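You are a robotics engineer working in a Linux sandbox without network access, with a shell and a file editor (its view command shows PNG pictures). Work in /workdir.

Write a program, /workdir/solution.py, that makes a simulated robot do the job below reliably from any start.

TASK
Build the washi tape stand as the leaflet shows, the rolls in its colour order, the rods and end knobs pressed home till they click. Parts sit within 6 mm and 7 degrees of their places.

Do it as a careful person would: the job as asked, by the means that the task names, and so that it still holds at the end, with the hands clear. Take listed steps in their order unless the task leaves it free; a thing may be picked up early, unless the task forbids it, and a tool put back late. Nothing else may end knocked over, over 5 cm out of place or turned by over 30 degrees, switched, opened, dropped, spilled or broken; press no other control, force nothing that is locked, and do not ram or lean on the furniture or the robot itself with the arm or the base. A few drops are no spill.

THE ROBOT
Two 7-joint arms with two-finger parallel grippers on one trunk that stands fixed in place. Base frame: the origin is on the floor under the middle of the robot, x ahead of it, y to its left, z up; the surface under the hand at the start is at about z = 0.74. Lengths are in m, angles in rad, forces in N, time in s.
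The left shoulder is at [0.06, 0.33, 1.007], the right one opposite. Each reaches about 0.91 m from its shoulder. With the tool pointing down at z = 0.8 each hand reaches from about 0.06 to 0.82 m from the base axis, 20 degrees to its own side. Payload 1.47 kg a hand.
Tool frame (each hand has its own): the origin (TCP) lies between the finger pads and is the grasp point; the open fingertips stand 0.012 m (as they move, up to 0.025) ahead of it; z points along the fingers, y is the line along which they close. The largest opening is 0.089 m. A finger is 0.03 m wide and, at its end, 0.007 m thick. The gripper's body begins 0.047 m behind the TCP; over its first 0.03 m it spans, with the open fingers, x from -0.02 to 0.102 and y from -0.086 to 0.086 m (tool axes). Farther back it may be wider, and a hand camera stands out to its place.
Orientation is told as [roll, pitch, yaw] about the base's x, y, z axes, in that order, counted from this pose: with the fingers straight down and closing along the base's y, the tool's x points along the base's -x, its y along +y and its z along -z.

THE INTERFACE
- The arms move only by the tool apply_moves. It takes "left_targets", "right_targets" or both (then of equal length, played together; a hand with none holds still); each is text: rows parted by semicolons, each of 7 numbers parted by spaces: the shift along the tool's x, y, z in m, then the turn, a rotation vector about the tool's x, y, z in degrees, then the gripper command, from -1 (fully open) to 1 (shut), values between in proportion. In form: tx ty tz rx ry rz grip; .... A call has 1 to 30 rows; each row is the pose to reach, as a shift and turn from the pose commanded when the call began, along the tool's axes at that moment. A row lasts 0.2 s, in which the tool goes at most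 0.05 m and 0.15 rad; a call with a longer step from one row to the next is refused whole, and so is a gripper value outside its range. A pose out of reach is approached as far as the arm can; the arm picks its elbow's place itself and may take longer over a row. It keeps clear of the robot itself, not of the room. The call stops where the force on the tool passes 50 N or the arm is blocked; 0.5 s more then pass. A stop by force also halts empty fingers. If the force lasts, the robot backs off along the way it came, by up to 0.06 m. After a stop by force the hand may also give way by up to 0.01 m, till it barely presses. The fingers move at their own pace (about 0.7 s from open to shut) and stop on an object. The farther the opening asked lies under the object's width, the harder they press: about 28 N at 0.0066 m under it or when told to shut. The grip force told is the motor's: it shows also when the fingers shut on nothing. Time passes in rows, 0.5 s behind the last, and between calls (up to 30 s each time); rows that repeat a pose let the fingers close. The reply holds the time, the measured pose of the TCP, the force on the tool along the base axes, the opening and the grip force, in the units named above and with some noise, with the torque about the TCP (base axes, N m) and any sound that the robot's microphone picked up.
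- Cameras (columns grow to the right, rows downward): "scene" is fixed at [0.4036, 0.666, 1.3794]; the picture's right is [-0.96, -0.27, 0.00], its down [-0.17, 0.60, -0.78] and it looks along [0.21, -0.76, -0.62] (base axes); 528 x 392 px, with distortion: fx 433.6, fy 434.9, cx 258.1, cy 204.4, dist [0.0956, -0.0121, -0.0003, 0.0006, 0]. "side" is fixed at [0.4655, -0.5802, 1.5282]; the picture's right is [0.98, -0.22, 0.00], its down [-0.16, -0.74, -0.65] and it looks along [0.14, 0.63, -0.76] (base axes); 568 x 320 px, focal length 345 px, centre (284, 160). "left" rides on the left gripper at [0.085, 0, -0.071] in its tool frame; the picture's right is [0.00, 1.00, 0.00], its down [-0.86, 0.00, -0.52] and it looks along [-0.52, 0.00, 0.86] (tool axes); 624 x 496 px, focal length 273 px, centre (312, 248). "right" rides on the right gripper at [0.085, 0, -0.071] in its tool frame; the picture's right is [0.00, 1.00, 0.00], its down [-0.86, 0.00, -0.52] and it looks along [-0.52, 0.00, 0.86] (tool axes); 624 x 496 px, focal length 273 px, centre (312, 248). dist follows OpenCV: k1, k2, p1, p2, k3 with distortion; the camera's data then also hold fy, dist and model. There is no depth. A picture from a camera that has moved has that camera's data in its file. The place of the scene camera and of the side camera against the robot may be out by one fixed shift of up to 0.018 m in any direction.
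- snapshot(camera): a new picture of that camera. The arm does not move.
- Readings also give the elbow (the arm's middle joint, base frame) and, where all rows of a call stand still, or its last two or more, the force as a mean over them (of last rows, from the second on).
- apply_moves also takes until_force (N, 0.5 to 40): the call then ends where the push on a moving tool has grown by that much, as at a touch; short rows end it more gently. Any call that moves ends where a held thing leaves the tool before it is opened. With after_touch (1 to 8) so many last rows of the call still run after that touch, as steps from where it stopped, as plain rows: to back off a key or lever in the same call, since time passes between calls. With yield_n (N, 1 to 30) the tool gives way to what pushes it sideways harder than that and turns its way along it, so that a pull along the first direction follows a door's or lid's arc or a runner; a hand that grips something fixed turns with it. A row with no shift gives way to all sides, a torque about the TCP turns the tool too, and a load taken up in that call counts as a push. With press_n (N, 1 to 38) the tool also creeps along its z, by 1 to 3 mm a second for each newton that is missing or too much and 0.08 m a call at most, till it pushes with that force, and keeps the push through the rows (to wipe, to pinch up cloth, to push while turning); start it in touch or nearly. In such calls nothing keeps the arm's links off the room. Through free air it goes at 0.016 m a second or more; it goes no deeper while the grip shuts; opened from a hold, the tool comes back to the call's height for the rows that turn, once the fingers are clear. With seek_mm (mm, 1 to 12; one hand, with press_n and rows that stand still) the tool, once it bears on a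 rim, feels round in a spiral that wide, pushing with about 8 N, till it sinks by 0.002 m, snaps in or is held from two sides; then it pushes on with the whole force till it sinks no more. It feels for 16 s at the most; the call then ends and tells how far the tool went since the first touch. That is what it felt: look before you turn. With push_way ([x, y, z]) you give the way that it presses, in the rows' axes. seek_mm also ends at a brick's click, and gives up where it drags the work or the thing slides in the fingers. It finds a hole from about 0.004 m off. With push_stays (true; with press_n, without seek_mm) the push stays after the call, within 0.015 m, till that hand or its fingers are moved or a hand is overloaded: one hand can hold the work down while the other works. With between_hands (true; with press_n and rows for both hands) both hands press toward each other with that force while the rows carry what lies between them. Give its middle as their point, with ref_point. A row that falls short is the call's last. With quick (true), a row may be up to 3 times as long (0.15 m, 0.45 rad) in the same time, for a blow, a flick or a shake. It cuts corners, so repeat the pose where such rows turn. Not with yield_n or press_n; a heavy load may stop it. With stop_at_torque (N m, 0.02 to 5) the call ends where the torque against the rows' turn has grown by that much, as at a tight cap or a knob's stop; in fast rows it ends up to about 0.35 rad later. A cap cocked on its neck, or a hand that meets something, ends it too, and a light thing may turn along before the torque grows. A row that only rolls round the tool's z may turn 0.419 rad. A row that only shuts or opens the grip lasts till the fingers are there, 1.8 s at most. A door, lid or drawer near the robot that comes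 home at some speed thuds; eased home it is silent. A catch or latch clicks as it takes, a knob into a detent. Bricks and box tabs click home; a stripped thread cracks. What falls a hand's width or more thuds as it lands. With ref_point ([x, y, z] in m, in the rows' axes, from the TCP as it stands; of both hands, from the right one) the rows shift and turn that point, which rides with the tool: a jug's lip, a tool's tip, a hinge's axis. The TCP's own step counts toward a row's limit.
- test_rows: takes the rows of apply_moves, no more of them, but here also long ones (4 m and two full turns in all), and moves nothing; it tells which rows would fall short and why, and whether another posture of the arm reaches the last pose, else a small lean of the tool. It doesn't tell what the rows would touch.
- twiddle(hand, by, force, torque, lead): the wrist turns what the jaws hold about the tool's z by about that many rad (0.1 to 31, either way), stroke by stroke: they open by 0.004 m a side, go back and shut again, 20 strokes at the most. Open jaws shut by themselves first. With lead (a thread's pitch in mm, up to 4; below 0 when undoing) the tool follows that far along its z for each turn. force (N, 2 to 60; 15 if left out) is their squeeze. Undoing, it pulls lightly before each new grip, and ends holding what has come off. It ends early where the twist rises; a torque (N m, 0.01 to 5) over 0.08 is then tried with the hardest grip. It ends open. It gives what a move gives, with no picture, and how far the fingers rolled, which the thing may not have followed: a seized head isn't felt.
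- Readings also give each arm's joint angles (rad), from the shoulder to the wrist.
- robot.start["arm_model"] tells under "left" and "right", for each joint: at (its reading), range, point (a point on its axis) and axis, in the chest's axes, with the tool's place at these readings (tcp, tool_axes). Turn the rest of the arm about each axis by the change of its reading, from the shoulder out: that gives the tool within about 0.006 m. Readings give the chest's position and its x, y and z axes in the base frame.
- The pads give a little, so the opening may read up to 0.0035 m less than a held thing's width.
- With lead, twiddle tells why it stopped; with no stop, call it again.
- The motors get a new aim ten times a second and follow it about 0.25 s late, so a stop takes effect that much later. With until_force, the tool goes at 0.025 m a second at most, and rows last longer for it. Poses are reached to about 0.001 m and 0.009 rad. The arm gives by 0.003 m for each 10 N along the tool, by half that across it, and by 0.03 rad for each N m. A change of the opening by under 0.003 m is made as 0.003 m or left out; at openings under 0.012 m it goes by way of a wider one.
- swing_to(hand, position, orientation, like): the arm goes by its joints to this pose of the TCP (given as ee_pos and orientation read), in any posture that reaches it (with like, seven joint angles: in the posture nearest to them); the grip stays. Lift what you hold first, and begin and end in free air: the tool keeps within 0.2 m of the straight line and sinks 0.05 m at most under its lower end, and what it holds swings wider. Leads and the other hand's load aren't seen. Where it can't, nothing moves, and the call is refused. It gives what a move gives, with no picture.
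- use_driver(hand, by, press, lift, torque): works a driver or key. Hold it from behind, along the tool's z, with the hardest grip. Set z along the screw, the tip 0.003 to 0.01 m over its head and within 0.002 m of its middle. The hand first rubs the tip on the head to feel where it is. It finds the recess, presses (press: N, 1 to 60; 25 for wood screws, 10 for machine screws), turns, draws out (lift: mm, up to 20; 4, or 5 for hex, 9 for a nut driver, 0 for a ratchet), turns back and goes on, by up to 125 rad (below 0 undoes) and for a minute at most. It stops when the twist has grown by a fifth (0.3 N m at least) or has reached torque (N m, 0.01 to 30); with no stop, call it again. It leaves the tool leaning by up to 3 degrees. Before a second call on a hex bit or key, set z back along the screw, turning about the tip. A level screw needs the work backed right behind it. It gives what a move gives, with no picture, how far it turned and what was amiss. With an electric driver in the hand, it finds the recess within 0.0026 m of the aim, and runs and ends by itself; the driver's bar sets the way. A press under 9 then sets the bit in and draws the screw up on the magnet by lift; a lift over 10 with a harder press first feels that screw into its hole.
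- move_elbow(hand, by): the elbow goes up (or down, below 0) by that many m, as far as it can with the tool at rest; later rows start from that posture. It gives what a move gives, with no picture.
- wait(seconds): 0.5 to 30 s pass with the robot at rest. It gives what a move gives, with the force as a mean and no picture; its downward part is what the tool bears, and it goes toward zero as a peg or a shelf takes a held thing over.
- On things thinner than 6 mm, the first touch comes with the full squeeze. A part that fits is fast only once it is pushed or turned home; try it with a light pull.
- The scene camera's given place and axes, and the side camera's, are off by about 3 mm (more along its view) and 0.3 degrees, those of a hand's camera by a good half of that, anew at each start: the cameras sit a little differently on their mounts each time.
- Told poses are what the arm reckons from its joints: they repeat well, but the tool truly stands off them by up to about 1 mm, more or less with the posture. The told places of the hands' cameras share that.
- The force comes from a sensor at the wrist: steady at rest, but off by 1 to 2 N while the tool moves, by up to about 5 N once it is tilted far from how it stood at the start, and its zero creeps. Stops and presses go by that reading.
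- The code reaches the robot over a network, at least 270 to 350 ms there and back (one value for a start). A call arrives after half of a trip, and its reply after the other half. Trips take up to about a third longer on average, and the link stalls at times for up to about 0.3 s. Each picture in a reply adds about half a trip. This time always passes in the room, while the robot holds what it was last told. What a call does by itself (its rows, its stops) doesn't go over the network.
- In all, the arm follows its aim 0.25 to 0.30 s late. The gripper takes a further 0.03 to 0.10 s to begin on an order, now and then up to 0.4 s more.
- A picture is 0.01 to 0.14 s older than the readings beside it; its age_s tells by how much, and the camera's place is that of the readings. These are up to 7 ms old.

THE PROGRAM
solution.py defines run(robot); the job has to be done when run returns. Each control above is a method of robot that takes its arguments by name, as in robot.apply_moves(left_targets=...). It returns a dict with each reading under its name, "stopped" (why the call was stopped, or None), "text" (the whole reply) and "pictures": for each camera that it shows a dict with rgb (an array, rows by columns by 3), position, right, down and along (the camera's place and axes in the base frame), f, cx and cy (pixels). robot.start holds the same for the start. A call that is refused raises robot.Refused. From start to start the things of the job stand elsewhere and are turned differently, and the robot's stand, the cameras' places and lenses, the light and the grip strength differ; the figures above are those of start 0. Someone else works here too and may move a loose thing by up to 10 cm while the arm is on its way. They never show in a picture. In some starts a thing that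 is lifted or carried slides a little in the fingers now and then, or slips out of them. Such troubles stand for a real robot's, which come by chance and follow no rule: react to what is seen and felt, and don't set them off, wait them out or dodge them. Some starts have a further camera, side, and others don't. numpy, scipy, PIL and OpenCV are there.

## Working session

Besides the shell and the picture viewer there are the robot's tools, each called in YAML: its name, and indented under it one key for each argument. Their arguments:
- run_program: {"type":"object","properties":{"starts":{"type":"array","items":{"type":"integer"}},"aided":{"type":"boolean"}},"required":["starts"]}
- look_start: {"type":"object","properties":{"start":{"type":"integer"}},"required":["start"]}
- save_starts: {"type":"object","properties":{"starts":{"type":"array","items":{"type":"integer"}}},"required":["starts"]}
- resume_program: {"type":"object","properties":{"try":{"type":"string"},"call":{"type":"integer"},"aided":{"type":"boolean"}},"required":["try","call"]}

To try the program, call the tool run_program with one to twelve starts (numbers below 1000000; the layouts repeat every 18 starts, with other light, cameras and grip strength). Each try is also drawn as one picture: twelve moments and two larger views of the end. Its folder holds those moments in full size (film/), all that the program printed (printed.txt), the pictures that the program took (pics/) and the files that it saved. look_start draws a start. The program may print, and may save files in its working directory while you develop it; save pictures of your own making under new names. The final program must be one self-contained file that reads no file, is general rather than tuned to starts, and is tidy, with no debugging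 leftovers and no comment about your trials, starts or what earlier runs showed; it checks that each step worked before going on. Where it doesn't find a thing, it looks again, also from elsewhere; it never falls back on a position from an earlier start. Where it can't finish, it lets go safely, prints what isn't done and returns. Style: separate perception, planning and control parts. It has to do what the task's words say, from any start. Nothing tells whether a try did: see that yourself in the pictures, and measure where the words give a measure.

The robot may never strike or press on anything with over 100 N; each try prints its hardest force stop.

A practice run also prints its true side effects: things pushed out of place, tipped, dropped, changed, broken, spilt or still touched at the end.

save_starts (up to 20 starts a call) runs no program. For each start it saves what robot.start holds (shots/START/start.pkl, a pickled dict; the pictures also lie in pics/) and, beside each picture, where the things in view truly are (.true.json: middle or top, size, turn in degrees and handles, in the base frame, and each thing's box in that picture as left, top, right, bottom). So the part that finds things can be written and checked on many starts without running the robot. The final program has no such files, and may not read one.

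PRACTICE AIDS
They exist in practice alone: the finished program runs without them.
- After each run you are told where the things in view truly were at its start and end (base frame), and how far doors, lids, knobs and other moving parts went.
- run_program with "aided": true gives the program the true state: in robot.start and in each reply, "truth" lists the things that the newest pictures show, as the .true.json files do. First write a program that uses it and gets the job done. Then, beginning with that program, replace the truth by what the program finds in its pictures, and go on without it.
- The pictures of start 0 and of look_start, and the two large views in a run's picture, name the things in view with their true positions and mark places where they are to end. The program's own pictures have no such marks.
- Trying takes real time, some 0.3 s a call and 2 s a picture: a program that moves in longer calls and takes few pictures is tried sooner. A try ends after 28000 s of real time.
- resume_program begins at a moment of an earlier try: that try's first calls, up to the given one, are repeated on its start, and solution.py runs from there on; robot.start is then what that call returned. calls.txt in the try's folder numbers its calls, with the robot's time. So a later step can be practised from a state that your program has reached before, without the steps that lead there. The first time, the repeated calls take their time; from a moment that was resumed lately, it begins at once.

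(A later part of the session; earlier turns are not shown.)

```bash
cd /workdir; cat src/g_scene.py
```

```text
# ======================================================================================
# Perception: the cameras and what is known of the scene
# ======================================================================================

TRUSTED = 0.42
FIXTURES = ("leaflet", "base", "holder")
LOOSE_PARTS = ("upright", *LONG_ORDER, *SHORT_ORDER, *RODS, *KNOBS)


def straightened(picture):
    """The picture without lens distortion."""
    if picture.get("dist") is None:
        return picture
    f, cx, cy = picture["f"], picture["cx"] - 0.5, picture["cy"] - 0.5
    lens, ideal = (np.array([[f, 0, cx], [0, fy, cy], [0, 0, 1.0]]) for fy in (picture.get("fy", f), f))
    return {**picture, "rgb": cv2.undistort(np.asarray(picture["rgb"]), lens, np.array(picture["dist"]), None, ideal)}


@dataclass
class Shot:
    """A picture with the state of the hands when it was taken."""
    hand: str
    picture: dict
    tool: np.ndarray
    screens: list


class Camera:
    """How a camera sits on its hand, and how it tints colours."""

    def __init__(self, picture, tool):
        told = pose(picture["position"], axes_from(np.array(picture["along"]), picture["right"]))
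        self.mount, self.cast = inverse(tool) @ told, None

    def calibrate(self, shots):
        """Finds the true mount from where the wide open fingers show."""
        views = [View(straightened(shot.picture), self.mount) for shot in shots]
        fit = fit_pose(Thing("fingers", finger_outline(), pose()), views, looseness(2.5, 0.2),
                       reaches=(14, 10, 7, 4, 2.5, 1.5, 1, 1), pivot=self.mount[:3, 3])
        if fit.support > 0.6:
            self.mount = inverse(fit.pose) @ self.mount


def slack_of(thing):
    """How loosely to look for a thing that was seen before: one that rests flat will do so still."""
    return FLAT if np.abs(thing.pose[2, :3]).max() > np.cos(0.2 * DEG) else LEANING


def square(point, reach):
    return point[:2] - reach, point[:2] + reach


def slips(load):
    """Ways in which a held part may sit otherwise than thought, the likeliest first.

    Between flat fingers it can only shift along them and turn about the line in which they close.
    """
    for along, across, turn in sorted(product((0, -8, 8), (0, -8, 8), (0, -18, 18)), key=np.count_nonzero):
        yield pose((across * MM, 0, (12 + along) * MM), rot(turn * DEG * EY)) @ pose((0, 0, -0.012)) @ load.pose
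    if load.shape not in (ROLL, KNOB):
        for along, turn in product((-16, 16, -28, 28, -40, 40, 0), (0, -18, 18, -36, 36)):
            yield pose(axes=rot(turn * DEG * EY)) @ load.pose @ pose(along * MM * EZ)


def measure_load(load, tool, view):
    """The held part with its pose in the tool frame as the hand's own camera sees it, or None."""
    view.screens = [screen for screen in view.screens if screen.name != load.name]
    doubtful = right_way_round(load.at(tool @ load.pose), [view], []) < -0.5
    guesses = [load, turned_round(load)] if doubtful else [load]
    best, most = load.at(tool @ load.pose), 0.0
    for poses in zip(*map(slips, guesses)):
        for T in poses:
            fit = fit_pose(load.at(tool @ T), [view], looseness((4, 0.5, 4), (0.7, 8, 0.7)), tool[:3, :3],
                           reaches=(14, 10, 7, 4, 2.5, 1.5, 1, 1), pivot=apply(tool, (0, 0, 0.012)))
            merit = fit.support * (fit.count > 60) * (1 + 0.25 * min(right_way_round(load.at(fit.pose), [view], []), 0))
            if merit > most:
                best, most = load.at(fit.pose), merit
        if most > 0.62:
            break
    view.screens.append(best)
    return load.at(inverse(tool) @ best.pose) if most > 0.35 else None


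def is_end_on(load, camera):
    """Whether the camera looks so nearly along a held rod that it cannot tell which way the rod points."""
    eye = apply(inverse(load.pose), camera.mount[:3, 3])
    return load.name in RODS and angle_between(eye - ROD_LENGTH[load.name] * MM * EZ, EZ) < 15 * DEG


class Scene:
    """Where everything is: fixtures, loose parts, and the parts that are already on the stand."""

    def __init__(self, cameras):
        self.cameras, self.things, self.lost = cameras, {}, {}
        self.mounted = {"base": pose()}

    def __getitem__(self, name):
        return self.things[name]

    def put(self, thing):
        self.things[thing.name] = thing

    def lose(self, name, place=None):
        """Forgets where a part is, all but the place where it was last."""
        self.lost[name] = self[name].centre if place is None else place
        self.things.pop(name, None)
        self.mounted.pop(name, None)

    def copy(self):
        scene = Scene(self.cameras)
        scene.things, scene.mounted = dict(self.things), dict(self.mounted)
        return scene

    def apart_from(self, *names):
        return [thing for name, thing in self.things.items() if name not in (*names, "board")]

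    def view(self, shot):
        camera = self.cameras[shot.hand]
        view = View(straightened(shot.picture), shot.tool @ camera.mount, shot.screens)
        if camera.cast is not None:
            classify(view, self["board"], camera.cast)
        return view

    def take_in_fixtures(self, shots):
        """Finds the board, the leaflet, the base and the holder; tells whether all were found."""
        views = [self.view(shot) for shot in shots]
        board, support = find_board(views)
        if support < 0.3:
            return False
        self.put(board)
        for hand, camera in self.cameras.items():
            camera.cast = colour_cast([view for view, shot in zip(views, shots) if shot.hand == hand], board)
        views = [self.view(shot) for shot in shots]
        return all(self.find(name, views, 0.3) for name in FIXTURES)

    def in_sight(self, thing, views):
        skin, others = apply(thing.pose, thing.shape.skin), self.apart_from(thing.name)
        return max(view.sees(skin, thing, others).mean() for view in views) > 0.22

    def guesses(self, name, views):
        """Batches of poses to try for a thing: first near its last place, then all over the place of work."""
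        board, known = self["board"], self.apart_from(name)
        if name == "leaflet":
            yield leaflet_guesses(board)
            return
        if name in self.things:
            last = self[name]
            ways = [last, turned_round(last)] if name in (*RODS, *self.lost) else [last]
            near = part_guesses(name, views, square(last.centre, last.shape.radius + 0.03), known, board, False)
            yield [(way.pose, slack_of(last)) for way in ways] + near
        area = square(board.centre, BOARD_HALF + ((0.12, 0.16) if name in LOOSE_PARTS else 0))
        yield part_guesses(name, views, area, known, board, name in self.lost)

    def find(self, name, views, least=TRUSTED):
        """Looks for a thing in the views; tells whether it is there."""
        best = (None, 0.0)
        for guesses in self.guesses(name, views):
            best = max(best, best_guess(name, guesses, views, self.apart_from(name)), key=lambda result: result[1])
            if best[1] > least + 0.1:
                break
        if best[1] > least:
            self.put(best[0])
        return best[1] > least

    def review(self, views, near=None, spare=()):
        """Brings the places of loose parts up to date where the views show them well."""
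        for name in LOOSE_PARTS:
            thing = self.things.get(name)
            if name in (*self.mounted, *spare) or thing is None or (near is not None and norm(thing.centre - near) > 0.2):
                continue
            merit = 0.0
            if self.in_sight(thing, views):
                thing, merit = best_guess(name, [(thing.pose, slack_of(thing))], views, self.apart_from(name))
            if merit > TRUSTED + 0.1:
                self.put(thing)
            else:
                self.find(name, views, TRUSTED + 0.15)

    def mount(self, seat):
        """Takes a part to be in its seat. A roll pushes those before it along the rod."""
        place = self.mounted[seat.host] @ seat.place
        for count, colour in enumerate(reversed(rolls_before(seat.part)), 1):
            self.mounted[colour] = place @ pose((0, 0, -count * ROLL_WIDTH * MM))
        self.mounted[seat.part] = place
        self.place_stand(self["base"].pose)

    def place_stand(self, base):
        for name, place in self.mounted.items():
            self.put(Thing(name, KINDS[name].shape, base @ place))

    def merged(self, names, frame):
        """The named things as one, in the frame of one of them."""
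        back = inverse(self[frame].pose)
        return Thing(frame, joined([self[name].at(back @ self[name].pose) for name in names]), self[frame].pose)

    def measure_stand(self, *views, guesses=()):
        """Fits the stand as built so far to the views, from where it was and from other guesses; tells whether it shows."""
        firm = [name for name in self.mounted if KINDS[name].shape is not ROLL]
        stand = self.merged(firm, "base")
        fits = [fit_pose(stand.at(T), views, looseness((5, 5, 1), (0.05, 0.05, 3)), others=self.apart_from(*firm),
                         reaches=(12, 8, 6, 4, 2.5, 2)) for T in (stand.pose, *guesses)]
        fit = max(fits, key=lambda fit: fit.support)
        if fit.support > 0.3:
            self.place_stand(pose(np.append(fit.pose[:2, 3], BOARD_Z), axes_from(EZ, fit.pose[:3, 0])))
        return fit.support > 0.3

    def find_stand(self, views):
        """Looks for the stand in views from above, in case it was moved."""
        kind, last = KINDS["base"], self["base"].pose
        found = candidates(kind, kind.stance, views, square(last[:3, 3], 0.22), self.apart_from(*self.mounted), self["board"])
        guesses = [T for T in found if T[:3, 1] @ last[:3, 1] > 0]
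        return self.measure_stand(*sharpest(views, self["base"].centre), guesses=guesses)

    def measure_seat(self, seat, view):
        """The pose that the part is to have in its seat, from a close view of the seat's mouth; or None."""
        if not self.measure_stand(view):
            return None
        # Of a rod that is full little shows, but its last roll hangs on it with small play.
        rim = ROLLS_ON[seat.host][-1:] if seat.part in KNOBS else ()
        host = self.merged((seat.host, *rim), seat.host)
        mouth = apply(host.pose @ seat.place, (0, 0, seat.nose + seat.depth))
        fits = [fit_pose(host.at(shifted(host.pose, shift)), [view], looseness(2, 0.5), others=self.apart_from(seat.host, *rim),
                         reaches=(4, 4, 2.5, 1.5, 1, 1), pivot=mouth + shift)
                for shift in grid((0, -2, 2), [0], (0, -2, 2, -4)) * MM]
        fit = max(fits, key=lambda fit: fit.support - 15 * gap(fit.pose, host.pose)[0])
        return shifted(fit.pose @ seat.place, len(rim) * (BORE - ROD_RADIUS) * MM * EZ) if fit.support > 0.3 else None

    def shows_mounted(self, seat, view):
        """Whether the view shows the part in its seat, if perhaps not yet home."""
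        self.measure_stand(view)
        part, others = self[seat.part], self.apart_from(seat.part)
        if part.shape is ROLL:
            return colour_share(part, part.name, [view], others)[0] > 0.5
        outs = (0, 0.5, 1) if seat.snaps else (0,)
        fits = [fit_pose(part.at(part.pose @ pose(out * seat.depth * EZ)), [view], looseness(2, 2), others=others,
                         reaches=(10, 7, 4, 2.5, 1.5, 1)) for out in outs]
        return any(fit.support > 0.55 and fit.count > 40 for fit in fits)
```

```bash
cd /workdir; sed -n 1,290p src/h_plan.py
```

```text
# ======================================================================================
# Planning: grasps and seats
# ======================================================================================

@dataclass
class Grasp:
    """The tool's pose in a part's frame, and the part's width there."""
    tool: np.ndarray
    width: float
    cost: float


def corner_grasp(corner, side, z, x, width, cost):
    """The grasp in which the fingertips' corner on the given side (-1 or 1; 0: their middle) lies at a point (mm)."""
    axes = axes_from(z, x)
    reach = fingertip_z(width * MM) * axes[:, 2] + side * 15 * MM * axes[:, 0]
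    return Grasp(pose(np.array(corner) * MM - reach, axes), width * MM, cost)


def disc_grasps(foot, radius):
    """From above at 45 degrees: turned over, the hand then looks along the part's axis and stays above the base."""
    return [corner_grasp((0, 0, foot + lift), -1, (1, 0, -1), EZ, 2 * radius, cost) for lift, cost in ((1.8, 0), (4.5, 1))]


def rod_grasps(leans, stations, camera=1):
    """Across the rod; the hand leans toward the pin, and the camera is on the side of the pin unless told otherwise."""
    return [corner_grasp((-10, 0, station + 12 * np.sign(lean)), camera * np.sign(lean),
                         (-np.cos(lean * DEG), 0, -np.sin(lean * DEG)), camera * EZ, 2 * ROD_RADIUS,
                         abs(lean) / 100 + rank / 6) for lean in leans for rank, station in enumerate(stations)]


def end_grasps(length):
    """A short rod by its two ends, for which the hand may lean far away from what is beside it."""
    ways = ((9, 0, 0), (6.5, 9, 0), (4, 12, 0), (5, 6, -13), (5, 6, 13))
    return [corner_grasp((-depth, side * aside, (length + PIN - TENON) / 2), 0, -EX, camera * rot(skew * DEG * EX) @ EY,
                         TENON + length + PIN, 0.5 + (aside + abs(skew)) / 15)
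            for depth, aside, skew in ways for side in ((-1, 1) if aside else (0,)) for camera in (-1, 1)]


def upright_grasps(ways):
    """Across the width, from the face with the holes; best with the camera toward the foot."""
    return [corner_grasp((0, 6, station), camera * np.sign(lean), (0, np.cos(lean * DEG), -np.sin(lean * DEG)),
                         camera * EZ, UPRIGHT_WIDTH, cost + abs(station - 85) / 80)
            for lean, camera, cost in ways for station in (65, 85, 105, 125)]


def all_round(stations):
    return [grasp for camera in (-1, 1) for grasp in rod_grasps((0, -20, 20, -40, 40), stations, camera)]


def turning_grasps(foot, radius):
    """A disc by its rim, with the hand leaning so far that it has room both with the disc flat and with it on edge."""
    return [corner_grasp((0, 0, foot + lift), -1, (np.sin(lean * DEG), 0, -np.cos(lean * DEG)), EZ, 2 * radius, cost)
            for lean, lift, cost in ((55, 2.5, 1), (63, 2.5, 1.5), (55, 6, 2))]


def from_behind(name, grasps):
    """The same grasps from the part's other face."""
    turn = turned_round(Thing(name, KINDS[name].shape, pose())).pose
    return [replace(grasp, tool=turn @ grasp.tool) for grasp in grasps]


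def edge_grasps():
    """The upright across its thickness, from either edge."""
    return [corner_grasp((10 * side, 0, station), -1, (-side, 0, -1), -EZ, 16, 1) for side in (-1, 1) for station in (85, 110)]


# The grasps in which parts can be set into the stand, and further ones that serve to move them about.
GRASPS = {ROLL: disc_grasps(-ROLL_WIDTH / 2, ROLL_RADIUS), KNOB: disc_grasps(0, KNOB_RADIUS),
          UPRIGHT: upright_grasps(((45, -1, 0.0), (30, -1, 0.3), (15, -1, 0.8), (0, 1, 1.5), (12, 1, 1.7))),
          RODS["long rod"]: rod_grasps((0, 15, 28), (50, 66, 36)), RODS["short rod"]: rod_grasps((0, 15, 28), (26, 31))}
SPARE_GRASPS = {ROLL: [corner_grasp((0, 0, 2 - ROLL_WIDTH / 2), 0, -EZ, EX, 2 * ROLL_RADIUS, 0),
                       *turning_grasps(-ROLL_WIDTH / 2, ROLL_RADIUS)],
                KNOB: [corner_grasp((0, 0, 2), 0, -EZ, EX, 2 * KNOB_RADIUS, 0), *turning_grasps(0, KNOB_RADIUS)],
                UPRIGHT: upright_grasps([(lean, camera, 0) for lean in (0, -30) for camera in (-1, 1)]),
                RODS["long rod"]: all_round((46, 26, 66)),
                RODS["short rod"]: all_round((24, 14, 34)) + end_grasps(ROD_LENGTH["short rod"])}
# A part that lies the wrong way up is turned over in two goes: it is taken in a righting grasp and set down on edge.
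RIGHTING_GRASPS = {KNOB: from_behind(KNOBS[0], turning_grasps(0, KNOB_RADIUS)),
                   UPRIGHT: from_behind("upright", GRASPS[UPRIGHT][:8]) + edge_grasps()}
ON_EDGE = {KNOB: KINDS[KNOBS[0]].upset.rest, UPRIGHT: pose()}
FINGERTIPS = corner_grasp((0, 0, 0), -1, (1, 0, -1), EZ, 0, 0)


def equal_poses(thing):
    """The poses that a part may be said to have without moving, as it is round, each with a cost."""
    if thing.shape is UPRIGHT:
        return [(thing.pose, 0.0)]
    faces = [thing.pose, turned_round(thing).pose] if thing.shape is ROLL else [thing.pose]
    if abs(thing.pose[2, 2]) < 0.7:
        up = EZ if thing.name in RODS else -EZ
        return [(pose(T[:3, 3], axes_from(T[:3, 2], up)) @ spin(angle * DEG), abs(angle) / 40)
                for T in faces for angle in range(-60, 61, 15)]
    return [(max(faces, key=lambda T: T[2, 2]) @ spin(angle), 0.0) for angle in np.arange(24) * 15 * DEG]


def most_like(thing, T):
    """Of the poses that the part may be said to have, the one nearest to T."""
    if thing.shape is UPRIGHT:
        return thing.pose
    axis = thing.pose[:3, 2] * (np.sign(thing.pose[:3, 2] @ T[:3, 2]) if thing.shape is ROLL else 1)
    return pose(thing.pose[:3, 3], axes_from(axis, T[:3, 0]))


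@dataclass
class Seat:
    """Where a part goes: its pose in the frame of the part that takes it. It goes in along its own -z.

    It meets its host `depth` short of home, and has a sure hold once it is in by `hold`.
    `level` is the height at which the upright has to be held meanwhile.
    """
    part: str
    host: str
    place: np.ndarray
    depth: float
    hold: float
    level: float = None
    snaps: bool = False

    @property
    def nose(self):
        """Where along its z the part's leading end is."""
        return KINDS[self.part].shape.corners[:, 2].min()


def seats():
    """The leaflet's steps in their order."""
    steps = [Seat("upright", "base", pose((0, SLOT_PLACE * MM, (BASE_HEIGHT - SLOT_DEPTH) * MM)), SLOT_DEPTH * MM, 20 * MM)]
    for rod, height in HOLE_HEIGHT.items():
        steps.append(Seat(rod, "upright", pose((0, -8 * MM, height * MM), axes_from(-EY, EZ)), TENON * MM, 5 * MM, height * MM, True))
    for rod, colours in ROLLS_ON.items():
        for colour in colours:
            depth = ROLL_WIDTH + (1.5 if colour == colours[-1] else 9)
            place = pose((0, 0, (ROD_LENGTH[rod] - depth + ROLL_WIDTH / 2) * MM)) @ spin(np.pi)
            steps.append(Seat(colour, rod, place, depth * MM, 13 * MM))
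    for knob, rod in zip(KNOBS, ("short rod", "long rod")):
        place = pose((0, 0, ROD_LENGTH[rod] * MM)) @ spin(np.pi)
        steps.append(Seat(knob, rod, place, PIN * MM, 3 * MM, HOLE_HEIGHT[rod] * MM, True))
    return steps


# ======================================================================================
# Planning: room to move
# ======================================================================================

FAR = 40 * MM
# The robot itself keeps its arms farther from each other than their size calls for.
LINK_RADIUS, OTHER_LINK_RADIUS, SHOULDER_RADIUS, OTHER_SHOULDER_RADIUS = 0.058, 0.1, 0.085, 0.128


@dataclass
class ArmState:
    posture: np.ndarray
    opening: float
    load: Thing = None


@lru_cache(maxsize=None)
def hull_points(shape):
    """Points all over a shape, closer together on its small solids."""
    points = []
    for solid in shape.solids:
        spacing = np.clip(solid.radius / 4.5, 5 * MM, 16 * MM)
        spread = [solid.corners]
        for triangle in solid.corners[ConvexHull(solid.corners).simplices]:
            n = int(np.ceil(norm(triangle - np.roll(triangle, 1, 0)).max() / spacing))
            spread.append(np.array([(i, j, n - i - j) for i in range(n + 1) for j in range(n + 1 - i)]) @ triangle / n)
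        spread = np.vstack(spread)
        keep = np.unique(np.round(spread / spacing), axis=0, return_index=True)[1]
        points += [spread[keep]] + [solid.corners] * (not solid.smooth)
    return np.vstack(points)


def tool_points(opening, load=None):
    points = hull_points(hand_shape(opening))
    return points if load is None else np.vstack([points, apply(load.pose, hull_points(load.shape))])


def link_balls(points, axes):
    """Centres of balls that cover an arm from the middle of the upper arm to the wrist."""
    balls = [points[:, 1] + share * (points[:, 2] - points[:, 1]) for share in (0.65, 0.82, 1.0)]
    balls += [points[:, 3] + side * axes[:, 3] for side in (-0.02, 0.02)]
    forearm = axes[:, 4] * np.sign((axes[:, 4] * (points[:, 3] - points[:, 4])).sum(1, keepdims=True))
    balls += [points[:, 4] + back * forearm for back in np.arange(1, 7) * 0.05]
    balls += [points[:, 5] + side * axes[:, 5] for side in (-0.025, 0.025)]
    return np.stack(balls, 1)


def is_natural(q):
    """Which postures have the elbow up, before the shoulder and not folded tight, and the wrist not bent over backward."""
    return (q[:, 1] > -0.9) & (q[:, 1] < 1.4) & (np.abs(q[:, 2]) < 1.2) & (q[:, 3] < 2.8) & (q[:, 5] > 0.15)


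class Space:
    """What an arm has to keep clear of. It may come as near as it likes to the things named as harmless."""

    def __init__(self, things, balls, harmless=()):
        self.balls, self.solids = balls, []
        for thing in things:
            for solid in thing.shape.solids:
                corners = apply(thing.pose, solid.corners)
                self.solids.append((inverse(thing.pose), solid, corners.min(0), corners.max(0),
                                    thing.shape.margin, thing.name in harmless))

    def clearance(self, points, radius=0.0):
        """The least distance, up to FAR, for each set of points (n x m x 3)."""
        least, reach = np.full(len(points), FAR), FAR + radius
        lowest, highest = points.min(1) - reach, points.max(1) + reach
        for back, solid, low, high, margin, harmless in self.solids:
            sets = np.flatnonzero((highest > low).all(1) & (lowest < high).all(1))
            beyond = np.maximum(np.maximum(low - points[sets], points[sets] - high), 0)
            row, column = np.nonzero(beyond.max(2, initial=0) < reach)
            distance = solid.distance(apply(back, points[sets[row], column]))
            distance = np.where(distance > 0, np.maximum(distance, norm(beyond[row, column])), distance)
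            distance -= radius + margin
            np.minimum.at(least, sets[row], np.where(harmless & (distance > 0.5 * MM), FAR, distance))
        for centre, size in self.balls:
            sets = np.flatnonzero((highest + size > centre).all(1) & (lowest - size < centre).all(1))
            least[sets] = np.minimum(least[sets], norm(points[sets] - centre).min(1, initial=1) - size - radius)
        return least

    def tool_clearance(self, poses, points):
        poses = np.reshape(poses, (-1, 4, 4))
        return np.concatenate([self.clearance(points @ part[:, :3, :3].transpose(0, 2, 1) + part[:, None, :3, 3])
                               for part in np.array_split(poses, len(poses) // 200 + 1)])


@dataclass
class Option:
    """Poses that the tool is to pass in straight lines; the arm swings to the first."""
    cost: float
    poses: list
    note: object = None
    posture: np.ndarray = None


class Planner:
    def __init__(self, start, scene):
        self.arms, self.scene = {hand: Arm(start, hand) for hand in HANDS}, scene
        self.random, self.refused = np.random.default_rng(0), {hand: [] for hand in HANDS}

    def forget_refusals(self):
        for postures in self.refused.values():
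            postures.clear()

    def space(self, hand, partner, ignore=(), harmless=()):
        """The room as one arm finds it while the other arm is in the given state."""
        tool, points, axes = self.arms[other(hand)].forward(partner.posture)
        things = [thing for name, thing in self.scene.things.items() if name not in ignore]
        things.append(Thing("hand", hand_shape(partner.opening), tool[0]))
        if partner.load is not None:
            things.append(partner.load.at(tool[0] @ partner.load.pose))
        things += [Thing("table", TABLE, pose((0, 0, TABLE_Z))), Thing("clutter", CLUTTER, self.scene["board"].pose)]
        balls = [(centre, OTHER_LINK_RADIUS) for centre in link_balls(points, axes)[0]]
        for side, size in ((hand, SHOULDER_RADIUS), (other(hand), OTHER_SHOULDER_RADIUS)):
            balls += [(self.arms[side].points[0] - down * EZ, size) for down in (0.02, 0.1, 0.18)]
        return Space(things, balls, (*harmless, "clutter"))

    def is_allowed(self, hand, postures, leeway):
        """Which postures differ by more than the leeway from all those to which the robot would not swing."""
        return (np.abs(postures[:, None] - np.reshape(self.refused[hand], (-1, 7))).max(2) > leeway).all(1)

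    def link_clearance(self, hand, postures, space):
        return space.clearance(link_balls(*self.arms[hand].forward(postures)[1:]), LINK_RADIUS)

    def choose(self, hand, options, space, points, now, least=2.0 * MM):
        """The cheapest option that is clear and within easy reach, with the posture to begin it in; or None."""
        if not options:
            return None
        poses = np.array([option.poses for option in options])
        clear = space.tool_clearance(poses, points).reshape(len(options), -1).min(1)
        costs = np.array([option.cost for option in options]) + 12 * MM / (np.maximum(clear - least, 0) + abs(least))
        near = norm(poses[:, :, :3, 3] - 0.247 * poses[:, :, :3, 2] - self.arms[hand].points[0]).max(1) < 0.72
        order = [index for index in np.argsort(costs) if clear[index] > least and near[index]]
        best = None
        for first in range(0, len(order), 30):
            batch = np.array(order[first:first + 30])
            if best is not None and costs[batch[0]] + 0.5 > best.cost:
                break
            postures, efforts = self.postures(hand, poses[batch], space, now)
            k = (costs[batch] + efforts).argmin()
            if costs[batch[k]] + efforts[k] < (np.inf if best is None else best.cost):
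                best = replace(options[batch[k]], cost=costs[batch[k]] + efforts[k], posture=postures[k])
        return best

    def postures(self, hand, paths, space, now, tries=14):
        """For each path of poses, the easiest posture to begin it in and its effort (infinite where there is none)."""
        arm, paths = self.arms[hand], np.repeat(paths, tries, 0)
        seeds = self.random.uniform((-0.6, -0.7, -0.7, 1.0, -1.8, 0.2, -3), (0.6, 0.7, 0.7, 2.6, 1.8, 1.8, 3), (len(paths), 7))
        reach = paths[:, 0, :3, 3] - arm.points[0]
```

```bash
cd /workdir; sed -n 290,545p src/h_plan.py
```

```text
        reach = paths[:, 0, :3, 3] - arm.points[0]
        seeds[:, 0] += np.arctan2(reach[:, 1], reach[:, 0])
        seeds[::tries] = now
        first, good = arm.solve(paths[:, 0], seeds)
        effort = 0.04 * np.abs(first - now).sum(1) + 0.25 * np.abs(first[:, 2]) + 0.08 * np.abs(first[:, 4])
        strain, q = np.zeros(len(paths)), first
        for step in range(paths.shape[1]):
            before, (q, reached) = q, arm.solve(paths[:, step], q, rounds=12)
            agility, room, clear = arm.agility(q), arm.room(q), self.link_clearance(hand, q, space)
            good &= reached & (np.abs(q - before).max(1) < 0.9) & (agility > 0.035) & (room > 0.15) & (clear > 12 * MM)
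            good &= is_natural(q) & self.is_allowed(hand, q, 0.35)
            strain = np.maximum(strain, 0.08 / np.maximum(agility, 0.01) + 2 * np.maximum(0.5 - room, 0) + 1 - clear / FAR)
        effort = np.where(good, effort + strain, np.inf).reshape(-1, tries)
        return first.reshape(-1, tries, 7)[np.arange(len(effort)), effort.argmin(1)], effort.min(1)

    def route(self, hand, start, goal, space, points):
        """Postures to swing through, the goal last, so that all keeps clear; or None."""
        arm = self.arms[hand]

        def measure(postures):
            tools = arm.forward(postures)[0]
            return tools[:, :3, 3], np.minimum(space.tool_clearance(tools, points), self.link_clearance(hand, postures, space))

        ends, at_ends = measure(np.array([start, goal]))

        def is_clear(postures):
            places, clear = measure(postures)
            wanted = np.minimum((at_ends - 2 * MM + 0.1 * norm(places[:, None] - ends)).min(1), 28 * MM)
            return (clear >= wanted) & (self.is_allowed(hand, postures, 0.2) | (np.abs(postures - start).max(1) < 0.1))

        def is_open(a, b):
            return is_clear(np.linspace(a, b, int(np.abs(a - b) @ (35, 35, 25, 25, 15, 15, 7)) + 3)).all()

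        if is_open(start, goal):
            return self.swings(hand, start, goal)
        for spread in (0.15, 0.4, 0.7):
            vias = self.detours(hand, start, goal, spread)
            nodes = np.vstack([start, goal, vias[is_clear(vias)]])
            lengths, checked = norm((nodes[:, None] - nodes) * (2, 2, 1.5, 1.5, 1, 1, 0.5)) + 0.4, set()
            for _ in range(120):
                previous, path = dijkstra(lengths, indices=0, return_predecessors=True)[1], [1]
                if previous[1] < 0:
                    break
                while path[0] != 0:
                    path.insert(0, previous[path[0]])
                for a, b in zip(path, path[1:]):
                    if (a, b) not in checked and not is_open(nodes[a], nodes[b]):
                        lengths[a, b] = lengths[b, a] = 0
                        break
                    checked.add((a, b))
                else:
                    return [q for a, b in zip(path, path[1:]) for q in self.swings(hand, nodes[a], nodes[b])]
        return None

    def detours(self, hand, start, goal, spread, count=50):
        """Postures above and beside the direct way."""
        arm = self.arms[hand]
        shares = np.concatenate([np.repeat([0, 1], 6), self.random.random(count)])[:, None]
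        seeds = start + shares * (goal - start)
        seeds[12:] += spread * self.random.normal(size=(count, 7))
        targets = arm.forward(seeds)[0]
        targets[:, :3, 3] += self.random.uniform((-0.06, -0.04, 0.02), (0.02, 0.04, 0.1 + 0.2 * spread), (len(seeds), 3))
        postures, reached = arm.solve(targets, seeds, margin=0.2)
        return postures[reached & is_natural(postures) & (arm.agility(postures) > 0.03)]

    def swings(self, hand, a, b):
        """The way from posture a to b in pieces along which the tool stays near a straight line."""
        places = self.arms[hand].forward(np.linspace(a, b, 15))[0][:, :3, 3]
        bulge = norm(places - np.linspace(places[0], places[-1], 15)).max()
        sag = min(places[0, 2], places[-1, 2]) - places[:, 2].min()
        if bulge < 0.1 and sag < 0.025 and np.abs(a - b)[:6].max() < 1.5 and abs(a[6] - b[6]) < 2.6:
            return [b]
        return self.swings(hand, a, (a + b) / 2) + self.swings(hand, (a + b) / 2, b)


# ======================================================================================
# Planning: manoeuvres
# ======================================================================================

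STANDOFF, RELEASE, HOLD_OPENING = 0.07, 0.012, 0.07
SUPPORTS = ("board", "table", "holder")
# How much wider than a part the fingers come in, and how near they may come to other things.
ROOMY, NARROW, BRUSHING = (14 * MM, 2 * MM), (6 * MM, 2 * MM), (5 * MM, -2 * MM)


def backed(tool, distance):
    return shifted(tool, -distance * tool[:3, 2])


def pick_path(tool):
    return [backed(tool, back) for back in (STANDOFF, 0.045, 0.025, 0.01, 0)] + [shifted(tool, up * EZ) for up in (0.02, 0.06)]


def seat_path(seat, goal, load):
    """From the pose that shows both the part and its seat, to the seat, and away again."""
    tool, out = goal @ inverse(load), goal[:3, 2]
    clear = shifted(tool, (seat.depth + 18 * MM) * out)
    lookout = shifted(clear, {"base": 0.012, "upright": 0.012}.get(seat.host, 0.036) * EZ)
    return [lookout, clear, shifted(tool, seat.depth * out), tool, backed(tool, 0.02), backed(tool, STANDOFF)]


def push_path(thing, turn):
    """From the pose that shows the part's outer end, to that end."""
    out = thing.pose[:3, 2]
    end = pose(apply(thing.pose, thing.shape.corners[:, 2].max() * EZ), axes_from(out, -EZ))
    tool = end @ spin(turn) @ FINGERTIPS.tool
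    return [shifted(tool, 0.03 * out + 0.025 * EZ), shifted(tool, 0.02 * out), tool]


def hold_pose(upright, level, tilt):
    """The left hand's grip across the upright from behind, at the height of a hole, with the camera below."""
    axes = axes_from((0, -np.cos(tilt), -np.sin(tilt)), -EZ)
    return upright @ pose((level - 2 * MM) * EZ - 11 * MM * axes[:, 2], axes)


class Manoeuvres:
    """Chooses how a hand is to look, pick, lay down, hold or seat. `states` gives each arm's present state."""

    def __init__(self, planner, states):
        self.planner, self.scene, self.states = planner, planner.scene, states

    def after(self, steps):
        """The manoeuvres of the scene as it will be once the steps are done."""
        planner = copy(self.planner)
        planner.scene = self.scene.copy()
        for seat in steps:
            planner.scene.mount(seat)
        return Manoeuvres(planner, self.states)

    def choose(self, hand, options, openings, partner=None, load=None, ignore=(), harmless=(), least=2.0 * MM):
        space = self.planner.space(hand, partner or self.states(other(hand)), ignore, harmless)
        points = np.vstack([tool_points(opening, load) for opening in openings])
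        return self.planner.choose(hand, options, space, points, self.states(hand).posture, least)

    def rest(self, hand):
        """Out of the other hand's way, high on its own side."""
        side, state = (1 if hand == "left" else -1), self.states(hand)
        options = [Option(y / 4, [pose((x, side * y, 1.08), axes_from(-EZ, heading(angle)))])
                   for x in (0.3, 0.36) for y in (0.56, 0.62) for angle in np.arange(8) * np.pi / 4]
        return self.choose(hand, options, [state.opening], load=state.load, least=25 * MM)

    def look(self, hand, point, bearing=0.0, distance=0.3):
        """The camera on a point, from above and looking about along the bearing."""
        mount, options = self.scene.cameras[hand].mount, []
        for slant, veer, roll, extra in product((22, 8, 36), (0, -30, 30, -60, 60), (0, 180, 90, -90), (0, 0.06)):
            along = np.sin(slant * DEG) * heading(bearing + veer * DEG) - np.cos(slant * DEG) * EZ
            axes = axes_from(along, heading(bearing + (veer + roll + 90) * DEG))
            camera = pose(point - (distance + extra) * along, axes)
            options.append(Option(abs(slant - 22) / 30 + abs(veer) / 60 + 8 * extra, [camera @ inverse(mount)]))
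        return self.choose(hand, options, [WIDEST], least=25 * MM)

    def inspect(self, seat):
        """The right hand's camera on a part in its seat, from before the stand and a little above."""
        mount, stand, options = self.scene.cameras["right"].mount, self.scene["base"].pose[:3, :3], []
        for dip, veer, distance in product((30, 45), (15, -15, 30, -30), (0.18, 0.22)):
            along = stand @ (np.cos(dip * DEG) * heading((90 + veer) * DEG) - np.sin(dip * DEG) * EZ)
            camera = pose(self.scene[seat.part].centre - distance * along, axes_from(along, np.cross(EZ, along)))
            options.append(Option(dip / 30 + abs(veer) / 30 + 10 * distance, [camera @ inverse(mount)]))
        return self.choose("right", options, [self.states("right").opening], least=10 * MM)

    def pick(self, hand, thing, grasps, partner=None, fits=(ROOMY, NARROW)):
        """A way to take the thing; its note is (the thing's pose as grasped, the grasp, the opening to come in with)."""
        over_base = BASE.solids[0].distance(apply(inverse(self.scene["base"].pose), thing.centre) * (1, 1, 0)) < 5 * MM
        supports = (*SUPPORTS, "base") if over_base else SUPPORTS
        for spare, least in fits:
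            plans = []
            for width in sorted({grasp.width for grasp in grasps}):
                options = [Option(cost + grasp.cost, pick_path(T @ grasp.tool), (T, grasp, width + spare))
                           for T, cost in equal_poses(thing) for grasp in grasps if grasp.width == width]
                plans.append(self.choose(hand, options, (width + spare, width), partner, None, [thing.name], supports, least))
            if any(plans):
                return min(filter(None, plans), key=lambda plan: plan.cost)
        return None

    def clearance(self, hand, poses, opening, name):
        """How near the open hand comes to anything but the named part."""
        return self.planner.space(hand, self.states(other(hand)), [name]).tool_clearance(poses, tool_points(opening)).min()

    def hold(self, level):
        """The left hand on the upright; the note is the hand's tilt."""
        upright = self.scene["upright"].pose
        options = [Option(abs(tilt - 45) / 30, [backed(hold_pose(upright, level, tilt * DEG), back) for back in (STANDOFF, 0.03, 0)],
                          tilt * DEG) for tilt in (45, 35, 55, 65)]
        return self.choose("left", options, (HOLD_OPENING, UPRIGHT_WIDTH * MM), self.parked("right"), ignore=["upright"],
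                           harmless=self.scene.mounted)

    def holding(self, level):
        """The state that the left arm will have while it holds the upright, or None."""
        plan = self.hold(level)
        return plan and ArmState(self.planner.arms["left"].solve(plan.poses[-1], plan.posture)[0][0], UPRIGHT_WIDTH * MM)

    def parked(self, hand):
        """A state in which the arm is in nobody's way."""
        return ArmState(np.array([1.2 if hand == "left" else -1.2, -0.3, 0, 1.5, 0, 1.2, 0]), WIDEST)

    def seat(self, seat, load, width, partner):
        """A way to set the held part into its seat; the note is its turn about its own axis."""
        place = self.scene[seat.host].pose @ seat.place
        turns = (0,) if seat.host == "base" else (0, -12, 12, -24, 24, -36, 36)
        options = [Option(abs(turn) / 40, seat_path(seat, place @ spin(turn * DEG), load), turn * DEG) for turn in turns]
        return self.choose("right", options, (width, width + RELEASE), partner, ignore=(seat.part, *rolls_before(seat.part)),
                           harmless=(*self.scene.mounted, "hand"))

    def seatable(self, seat, partner):
        """The grasps in which the part can be seated, with the cost of that added to their own."""
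        plans = [(grasp, self.seat(seat, inverse(grasp.tool), grasp.width, partner)) for grasp in GRASPS[KINDS[seat.part].shape]]
        return [replace(grasp, cost=grasp.cost + plan.cost) for grasp, plan in plans if plan is not None]

    def push(self, name):
        """A way to bring the shut fingertips to the outer end of a part on the stand; the note is their turn about it."""
        options = [Option(abs(turn) / 40, push_path(self.scene[name], turn * DEG), turn * DEG) for turn in (0, -15, 15, -30, 30)]
        return self.choose("right", options, [0.0], ignore=[name], harmless=(*self.scene.mounted, "hand"))

    def free_spots(self, name):
        """Places on the board with room all round, away from the stand's rods, those nearest the right arm first."""
        board, stand = self.scene["board"], inverse(self.scene["base"].pose)
        spots = apply(board.pose, grid(np.arange(-0.11, 0.111, 0.02), np.arange(-0.28, 0.281, 0.02), [0]))
        room = np.min([solid.distance(apply(inverse(thing.pose), spots + 10 * MM * EZ))
                       for thing in self.scene.apart_from(name) for solid in thing.shape.solids], 0)
        room -= norm(apply(KINDS[name].stance.rest, KINDS[name].shape.corners)[:, :2]).max()
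        local = apply(stand, spots)
        costs = 0.02 / np.clip(room, 1e-4, 0.05) + 2 * norm(spots - (0.4, -0.15, BOARD_Z)) + 1.0 * (np.abs(local[:, 0]) < 0.09)
        chosen = []
        for index in np.argsort(costs):
            if room[index] > 8 * MM and all(norm(spots[index] - spot) > 0.035 for spot, _ in chosen):
                chosen.append((spots[index], costs[index]))
        return chosen[:16]

    def lay_down(self, hand, load, width, wanted):
        """A way to lay the held part on a free spot, if possible one where it is as wanted; the note is its pose there."""
        rest = KINDS[load.name].stance.rest
        if (rest @ inverse(load.pose))[2, 2] > -0.3:
            rest = ON_EDGE.get(load.shape, rest)
        hand_points = np.vstack([tool_points(width), tool_points(width + RELEASE)])
        height = max(1 * MM, 1.2 * MM - apply(rest @ inverse(load.pose), hand_points)[:, 2].min())
        options, first = [], None
        for (spot, cost), angle in product(self.free_spots(load.name), np.arange(12) * 30 * DEG):
            T = pose(spot + height * EZ) @ spin(angle) @ rest
            options.append(Option(cost, pick_path(T @ inverse(load.pose))[::-1], T))
        for _ in range(14):
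            plan = self.choose(hand, options, (width, width + RELEASE), ignore=[load.name], harmless=SUPPORTS)
            first = first or plan
            if plan is None or wanted(load.at(plan.note)):
                return plan or first
            laid = load.at(plan.note)
            options = [option for option in options if angle_between(option.note[:3, 2], laid.pose[:3, 2]) > 40 * DEG
                       or norm(load.at(option.note).centre - laid.centre) > 0.06]
        return first
```

```bash
cd /workdir; cat src/i_control.py
```

```text
# ======================================================================================
# Control: the hands
# ======================================================================================

class Setback(Exception):
    """Something did not work out; the step may be tried again."""


class Dropped(Setback):
    def __init__(self, name, place):
        super().__init__(f"the {name} slipped out of the fingers")
        self.name, self.place = name, place


class Misfit(Setback):
    """The part sits in the fingers so that it cannot be set in; it has to be taken anew."""


class Refusal(Setback):
    """The robot would not do a move."""


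class Hands:
    """The two arms as the readings tell them, what they hold, and their plain moves."""

    def __init__(self, robot):
        self.robot, self.reading, self.clicks = robot, robot.start, 0
        self.grips = dict.fromkeys(HANDS, -1.0)
        self.loads, self.widths = dict.fromkeys(HANDS), dict.fromkeys(HANDS)
        self.aims = {hand: self.tool(hand) for hand in HANDS}

    def tool(self, hand):
        axes = Rotation.from_euler("xyz", self.reading[hand + "_orientation"]).as_matrix() @ TOOL_DOWN
        return pose(self.reading[hand + "_ee_pos"], axes)

    def place(self, hand):
        return np.array(self.reading[hand + "_ee_pos"])

    def opening(self, hand):
        return self.reading[hand + "_opening"]

    def force(self, hand):
        return np.array(self.reading[hand + "_ft_force"])

    def state(self, hand):
        return ArmState(np.array(self.reading[hand + "_joint angles"]), self.opening(hand), self.loads[hand])

    def call(self, control, aims, **arguments):
        """Works one of the robot's controls, which leaves hands with new aims; tells whether it ran to its end."""
        try:
            self.reading = getattr(self.robot, control)(**arguments)
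        except self.robot.Refused as refusal:
            raise Refusal(f"{control} was refused: {refusal}") from None
        self.aims.update({hand: self.tool(hand) for hand in HANDS} if self.reading["stopped"] else aims)
        self.clicks += "snap" in str(self.reading.get("heard"))
        for hand, load in self.loads.items():
            if load is not None and self.opening(hand) < self.widths[hand] - 6 * MM:
                self.loads[hand] = None
                raise Dropped(load.name, apply(self.tool(hand), load.centre))
        return not self.reading["stopped"]

    def play(self, paths, **options):
        """Plays a row for each pose in the paths of the hands named."""
        def row(hand, T):
            step = inverse(self.aims[hand]) @ T
            return " ".join(f"{value:.5f}" for value in (*step[:3, 3], *rotvec(step[:3, :3]) / DEG, self.grips[hand]))

        rows = {hand + "_targets": "; ".join(row(hand, T) for T in path) for hand, path in paths.items()}
        return self.call("apply_moves", {hand: path[-1] for hand, path in paths.items()}, **rows, **options)

    def nudge(self, shifts):
        """Shifts the aims of hands."""
        return self.play({hand: [shifted(self.aims[hand], shift)] for hand, shift in shifts.items()})

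    def relax(self, hands, way):
        """Takes back the strain with which the hands press along the way."""
        strains = {hand: ((self.aims[hand][:3, 3] - self.place(hand)) @ way) * way for hand in hands}
        count = int(max(map(norm, strains.values())) / (3.5 * MM)) + 1
        self.play({hand: [shifted(self.aims[hand], -k / count * strains[hand]) for k in range(1, count + 1)] for hand in hands})

    def move(self, hand, targets, step=0.02, touch=None):
        """Goes in straight lines through the targets, or till it meets `touch` newtons; tells whether it got there."""
        path, guard = [self.aims[hand]], {"until_force": touch} if touch else {}
        for target in targets:
            distance, angle = gap(path[-1], target)
            count = int(max(distance / step, angle / 0.1)) + 1
            path += [blend(path[-1], target, k / count) for k in range(1, count + 1)]
        return all(self.play({hand: path[first:first + 30]}, **guard) for first in range(1, len(path), 30))

    def reach(self, hand, *targets, touch=None):
        """Goes through free air; it is a setback if the hand does not get there."""
        if not self.move(hand, targets, touch=touch) or gap(self.tool(hand), targets[-1])[0] > 6 * MM:
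            raise Setback(f"the {hand} hand was held up on its way")

    def swing(self, hand, tool, posture):
        with warnings.catch_warnings():
            warnings.simplefilter("ignore")
            orientation = Rotation.from_matrix(tool[:3, :3] @ TOOL_DOWN).as_euler("xyz")
        if not self.call("swing_to", {hand: tool}, hand=hand, position=tool[:3, 3].tolist(),
                         orientation=orientation.tolist(), like=posture.tolist()):
            raise Setback(f"the {hand} arm was stopped: {self.reading['stopped']}")

    def open_to(self, hand, opening):
        """Sets the fingers, and lets go of what they hold."""
        self.loads[hand], self.grips[hand] = None, float(np.clip(1 - 2 * opening / WIDEST, -1, 1))
        self.play({hand: [self.aims[hand]]})

    def shut_on(self, hand, width):
        """Tells whether the fingers came to rest on something of that width."""
        self.open_to(hand, 0.0)
        self.widths[hand] = width
        return abs(self.opening(hand) - width) < 4 * MM

    def shot(self, hand):
        self.call("wait", {}, seconds=0.5)
        screens = [Thing("hand", hand_shape(self.opening(each), whole=each != hand), self.tool(each)) for each in HANDS]
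        screens += [load.at(self.tool(each) @ load.pose) for each, load in self.loads.items() if load is not None]
        return Shot(hand, self.robot.snapshot(camera=hand)["pictures"][hand], self.tool(hand), screens)


# ======================================================================================
# Control: skills
# ======================================================================================

RUN_UP = 4 * MM
SLIDE_LIMITS, SNAP_LIMITS = (7.0, 12.0), (11.0, 33.0)
SEARCH = [np.zeros(3), np.zeros(3), *circle(1.5 * MM, count=4)]


def give(force, way):
    """The shift with which a hand yields to the part of a force that lies across its way."""
    aside = force - (force @ way) * way
    return unit(aside) * np.clip(norm(aside) - 0.7, 0, 4) * 0.35 * MM


class Skills:
    """Looking, taking, laying down, holding the upright, and setting parts in. Each checks its own outcome."""

    def __init__(self, hands, scene, planner):
        self.hands, self.scene, self.planner = hands, scene, planner
        self.manoeuvres = Manoeuvres(planner, hands.state)
        self.held_level = None

    def look(self, hand):
        return self.scene.view(self.hands.shot(hand))

    def travel(self, hand, plan):
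        """Swings the arm to where the plan begins, by another way if the robot will not go the first."""
        if plan is None:
            raise Setback(f"the {hand} hand has no room")
        if hand == "left":
            self.let_go()
        for _ in range(4):
            state, space = self.hands.state(hand), self.planner.space(hand, self.hands.state(other(hand)))
            way = self.planner.route(hand, state.posture, plan.posture, space, tool_points(state.opening, state.load))
            if way is None:
                break
            if all(self.swing(hand, posture) for posture in way):
                return
        raise Setback(f"the {hand} arm has no clear way")

    def swing(self, hand, posture):
        """Tells whether the arm took the posture."""
        try:
            self.hands.swing(hand, self.planner.arms[hand].forward(posture)[0][0], posture)
            if np.abs(self.hands.state(hand).posture - posture).max() < 0.4:
                return True
        except Refusal:
            pass
        self.planner.refused[hand].append(posture)
        return False

    def rest(self, hand):
        if hand == "left":
            self.let_go()
        if abs(self.hands.place(hand)[1]) < 0.55 or self.hands.place(hand)[2] < 1.05:
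            self.travel(hand, self.manoeuvres.rest(hand))

    def look_at(self, hand, point, bearing=0.0):
        """A view of the point from above, or None if the arm has no room for it."""
        plan = self.manoeuvres.look(hand, point, bearing)
        if plan is None:
            return None
        self.travel(hand, plan)
        return self.look(hand)

    def release(self, hand):
        """Opens the fingers a little and draws them back."""
        self.hands.open_to(hand, self.hands.opening(hand) + RELEASE)
        self.hands.move(hand, [backed(self.hands.aims[hand], STANDOFF)], step=0.012)

    def take(self, hand, name, plan):
        """Picks a part up as planned, after a last look. Tells False if that look calls for another plan."""
        planned, grasp, opening = plan.note
        if hand == "left":
            self.let_go()
        self.hands.open_to(hand, opening)
        self.travel(hand, plan)
        view = self.look(hand)
        if not self.scene.find(name, [view]):
            self.scene.lose(name)
            return False
        self.scene.review([view], near=self.scene[name].centre, spare=[name])
        tool = most_like(self.scene[name], planned) @ grasp.tool
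        path = pick_path(tool)
        distance, angle = gap(path[0], plan.poses[0])
        clear, as_planned = (self.manoeuvres.clearance(hand, poses, opening, name) for poses in (path, plan.poses))
        if distance > 0.015 or angle > 12 * DEG or clear < np.clip(as_planned - 1 * MM, -3 * MM, -1 * MM):
            return False
        if not self.hands.move(hand, [path[1], tool], step=5 * MM, touch=6):
            if gap(self.hands.tool(hand), tool)[0] > 3.5 * MM:
                self.hands.move(hand, [path[0]])
                raise Setback("the fingers met something on their way down")
            self.hands.nudge({hand: 1.2 * MM * EZ})
        if not self.hands.shut_on(hand, grasp.width):
            self.hands.open_to(hand, opening)
            self.hands.move(hand, [path[0]])
            raise Setback("the fingers did not close on it")
        self.hands.loads[hand] = self.scene.things.pop(name).at(inverse(grasp.tool))
        self.hands.move(hand, path[-2:], step=0.012)
        return True

    def see_load(self, hand, view):
        """Finds how the part sits in the fingers; tells whether it shows there."""
        load = measure_load(self.hands.loads[hand], self.hands.tool(hand), view)
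        if load is not None:
            self.hands.loads[hand] = load
        return load is not None

    def lay_down(self, hand, wanted=lambda thing: True):
        """Lays the held part on a free spot of the board."""
        self.see_load(hand, self.look(hand))
        load = self.hands.loads[hand]
        plan = self.manoeuvres.lay_down(hand, load, self.hands.widths[hand], wanted)
        self.travel(hand, plan)
        self.lower(hand, shifted(plan.poses[2], -1.5 * MM * EZ))
        self.scene.put(load.at(plan.note))

    def lower(self, hand, tool):
        """Goes down to the pose, or till the held part touches, and lets go."""
        self.hands.move(hand, [tool], step=4 * MM, touch=4)
        self.release(hand)

    def hold(self, level):
        """Steadies the upright with the left hand at the given height."""
        if self.held_level == level:
            return
        self.let_go()
        self.hands.open_to("left", HOLD_OPENING)
        plan = self.manoeuvres.hold(level)
        self.travel("left", plan)
        if not self.scene.measure_stand(self.look("left")):
            raise Setback("the stand is not where it was")
        tool = hold_pose(self.scene["upright"].pose, level, plan.note)
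        self.held_level = level
        if not (self.hands.move("left", [backed(tool, 0.05), tool], touch=6) and self.hands.shut_on("left", UPRIGHT_WIDTH * MM)):
            self.let_go()
            raise Setback("the left hand did not get hold of the upright")

    def let_go(self):
        if self.held_level is not None:
            self.held_level = None
            self.hands.open_to("left", HOLD_OPENING)
            self.hands.move("left", [backed(self.hands.aims["left"], STANDOFF)], step=0.012)

    def line_up(self, seat):
        """Brings the held part before its seat, with both in sight; gives the pose that the part is to reach."""
        for _ in range(3):
            view = self.look("right")
            if not self.see_load("right", view):
                raise Misfit("it does not show in the fingers")
            if is_end_on(self.hands.loads["right"], self.scene.cameras["right"]):
                raise Misfit("it has turned too far in the fingers")
            goal = self.scene.measure_seat(seat, view)
            if goal is None:
                raise Setback("the seat does not show")
            load = self.hands.loads["right"]
            if seat.host != "base":
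                goal = most_like(load.at(goal), self.hands.tool("right") @ load.pose)
            lookout = seat_path(seat, goal, load.pose)[0]
            distance, angle = gap(self.hands.tool("right"), lookout)
            if distance < 8 * MM and angle < 7 * DEG:
                return goal
            if distance > 0.02 or angle > 10 * DEG:
                self.travel("right", self.manoeuvres.seat(seat, load.pose, self.hands.widths["right"], self.hands.state("left")))
            else:
                self.hands.reach("right", lookout)
        raise Setback("the part does not line up with its seat")

    def feed(self, way, travel, step, limits, enough=0.0):
        """Feeds the right hand along the way while the left keeps the stand in its place; both give way sideways.

        It ends after the travel, at a click, or where the push passes a limit: the first of the two,
        or the second once it has gone far enough. Gives how far it went.
        """
        hands, clicks = self.hands, self.hands.clicks
        working = ("right",) if self.held_level is None else HANDS
        start, zero = ({hand: read(hand) for hand in HANDS} for read in (hands.place, hands.force))
        for _ in range(30):
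            moved = {hand: (hands.place(hand) - start[hand]) @ way for hand in HANDS}
            forces = {hand: hands.force(hand) - zero[hand] for hand in working}
            gone, push = moved["right"] - moved["left"], -forces["right"] @ way
            if hands.clicks > clicks or gone > travel - 0.7 * MM or push > limits[int(gone > enough)]:
                break
            steps = {"right": min(step if push < 3 else 2.5 * MM, travel - gone + 0.5 * MM), "left": -np.clip(moved["left"], 0, 3 * MM)}
            if not hands.nudge({hand: steps[hand] * way + give(forces[hand], way) for hand in working}):
                break
        if push > 2:
            hands.relax(working, way)
        return gone

    def enter(self, seat):
        """Feels the held part into its seat, and presses it home if it is one that snaps."""
        for offset in SEARCH:
            goal = self.line_up(seat) @ pose(offset)
            lookout, clear, mouth = seat_path(seat, goal, self.hands.loads["right"].pose)[:3]
            way, clicks, steady = -goal[:3, 2], self.hands.clicks, self.hands.aims["left"]
            self.hands.reach("right", clear, shifted(mouth, -RUN_UP * way))
            beyond, step, limits = (5 * MM, 4 * MM, SNAP_LIMITS) if seat.snaps else (1 * MM, 6 * MM, SLIDE_LIMITS)
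            gone = self.feed(way, RUN_UP + seat.depth + beyond, step, limits, RUN_UP + seat.hold)
            if gone > RUN_UP + seat.hold or self.hands.clicks > clicks:
                return
            self.hands.move("right", [clear, lookout], step=0.01)
            self.hands.move("left", [steady])
        raise Misfit("it does not go in")

    def check(self, seat):
        """Whether the part shows in its seat, from where the right hand is or else from before the seat."""
        if self.scene.shows_mounted(seat, self.look("right")):
            return True
        self.travel("right", self.manoeuvres.inspect(seat))
        return self.scene.shows_mounted(seat, self.look("right"))

    def push_home(self, seat):
        """Presses a part that sticks in its seat with the shut fingertips."""
        self.hands.open_to("right", 0.0)
        plan = self.manoeuvres.push(seat.part)
        self.travel("right", plan)
        goal = self.scene.measure_seat(seat, self.look("right"))
        if goal is None:
            raise Setback("the seat does not show")
        lookout, clear, end = push_path(self.scene[seat.part].at(goal), plan.note)
        self.hands.reach("right", clear, shifted(end, (seat.depth + RUN_UP) * goal[:3, 2]))
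        self.feed(-goal[:3, 2], RUN_UP + seat.depth + 5 * MM, 4 * MM, SNAP_LIMITS)
        self.hands.move("right", [clear, lookout], step=0.01)
```

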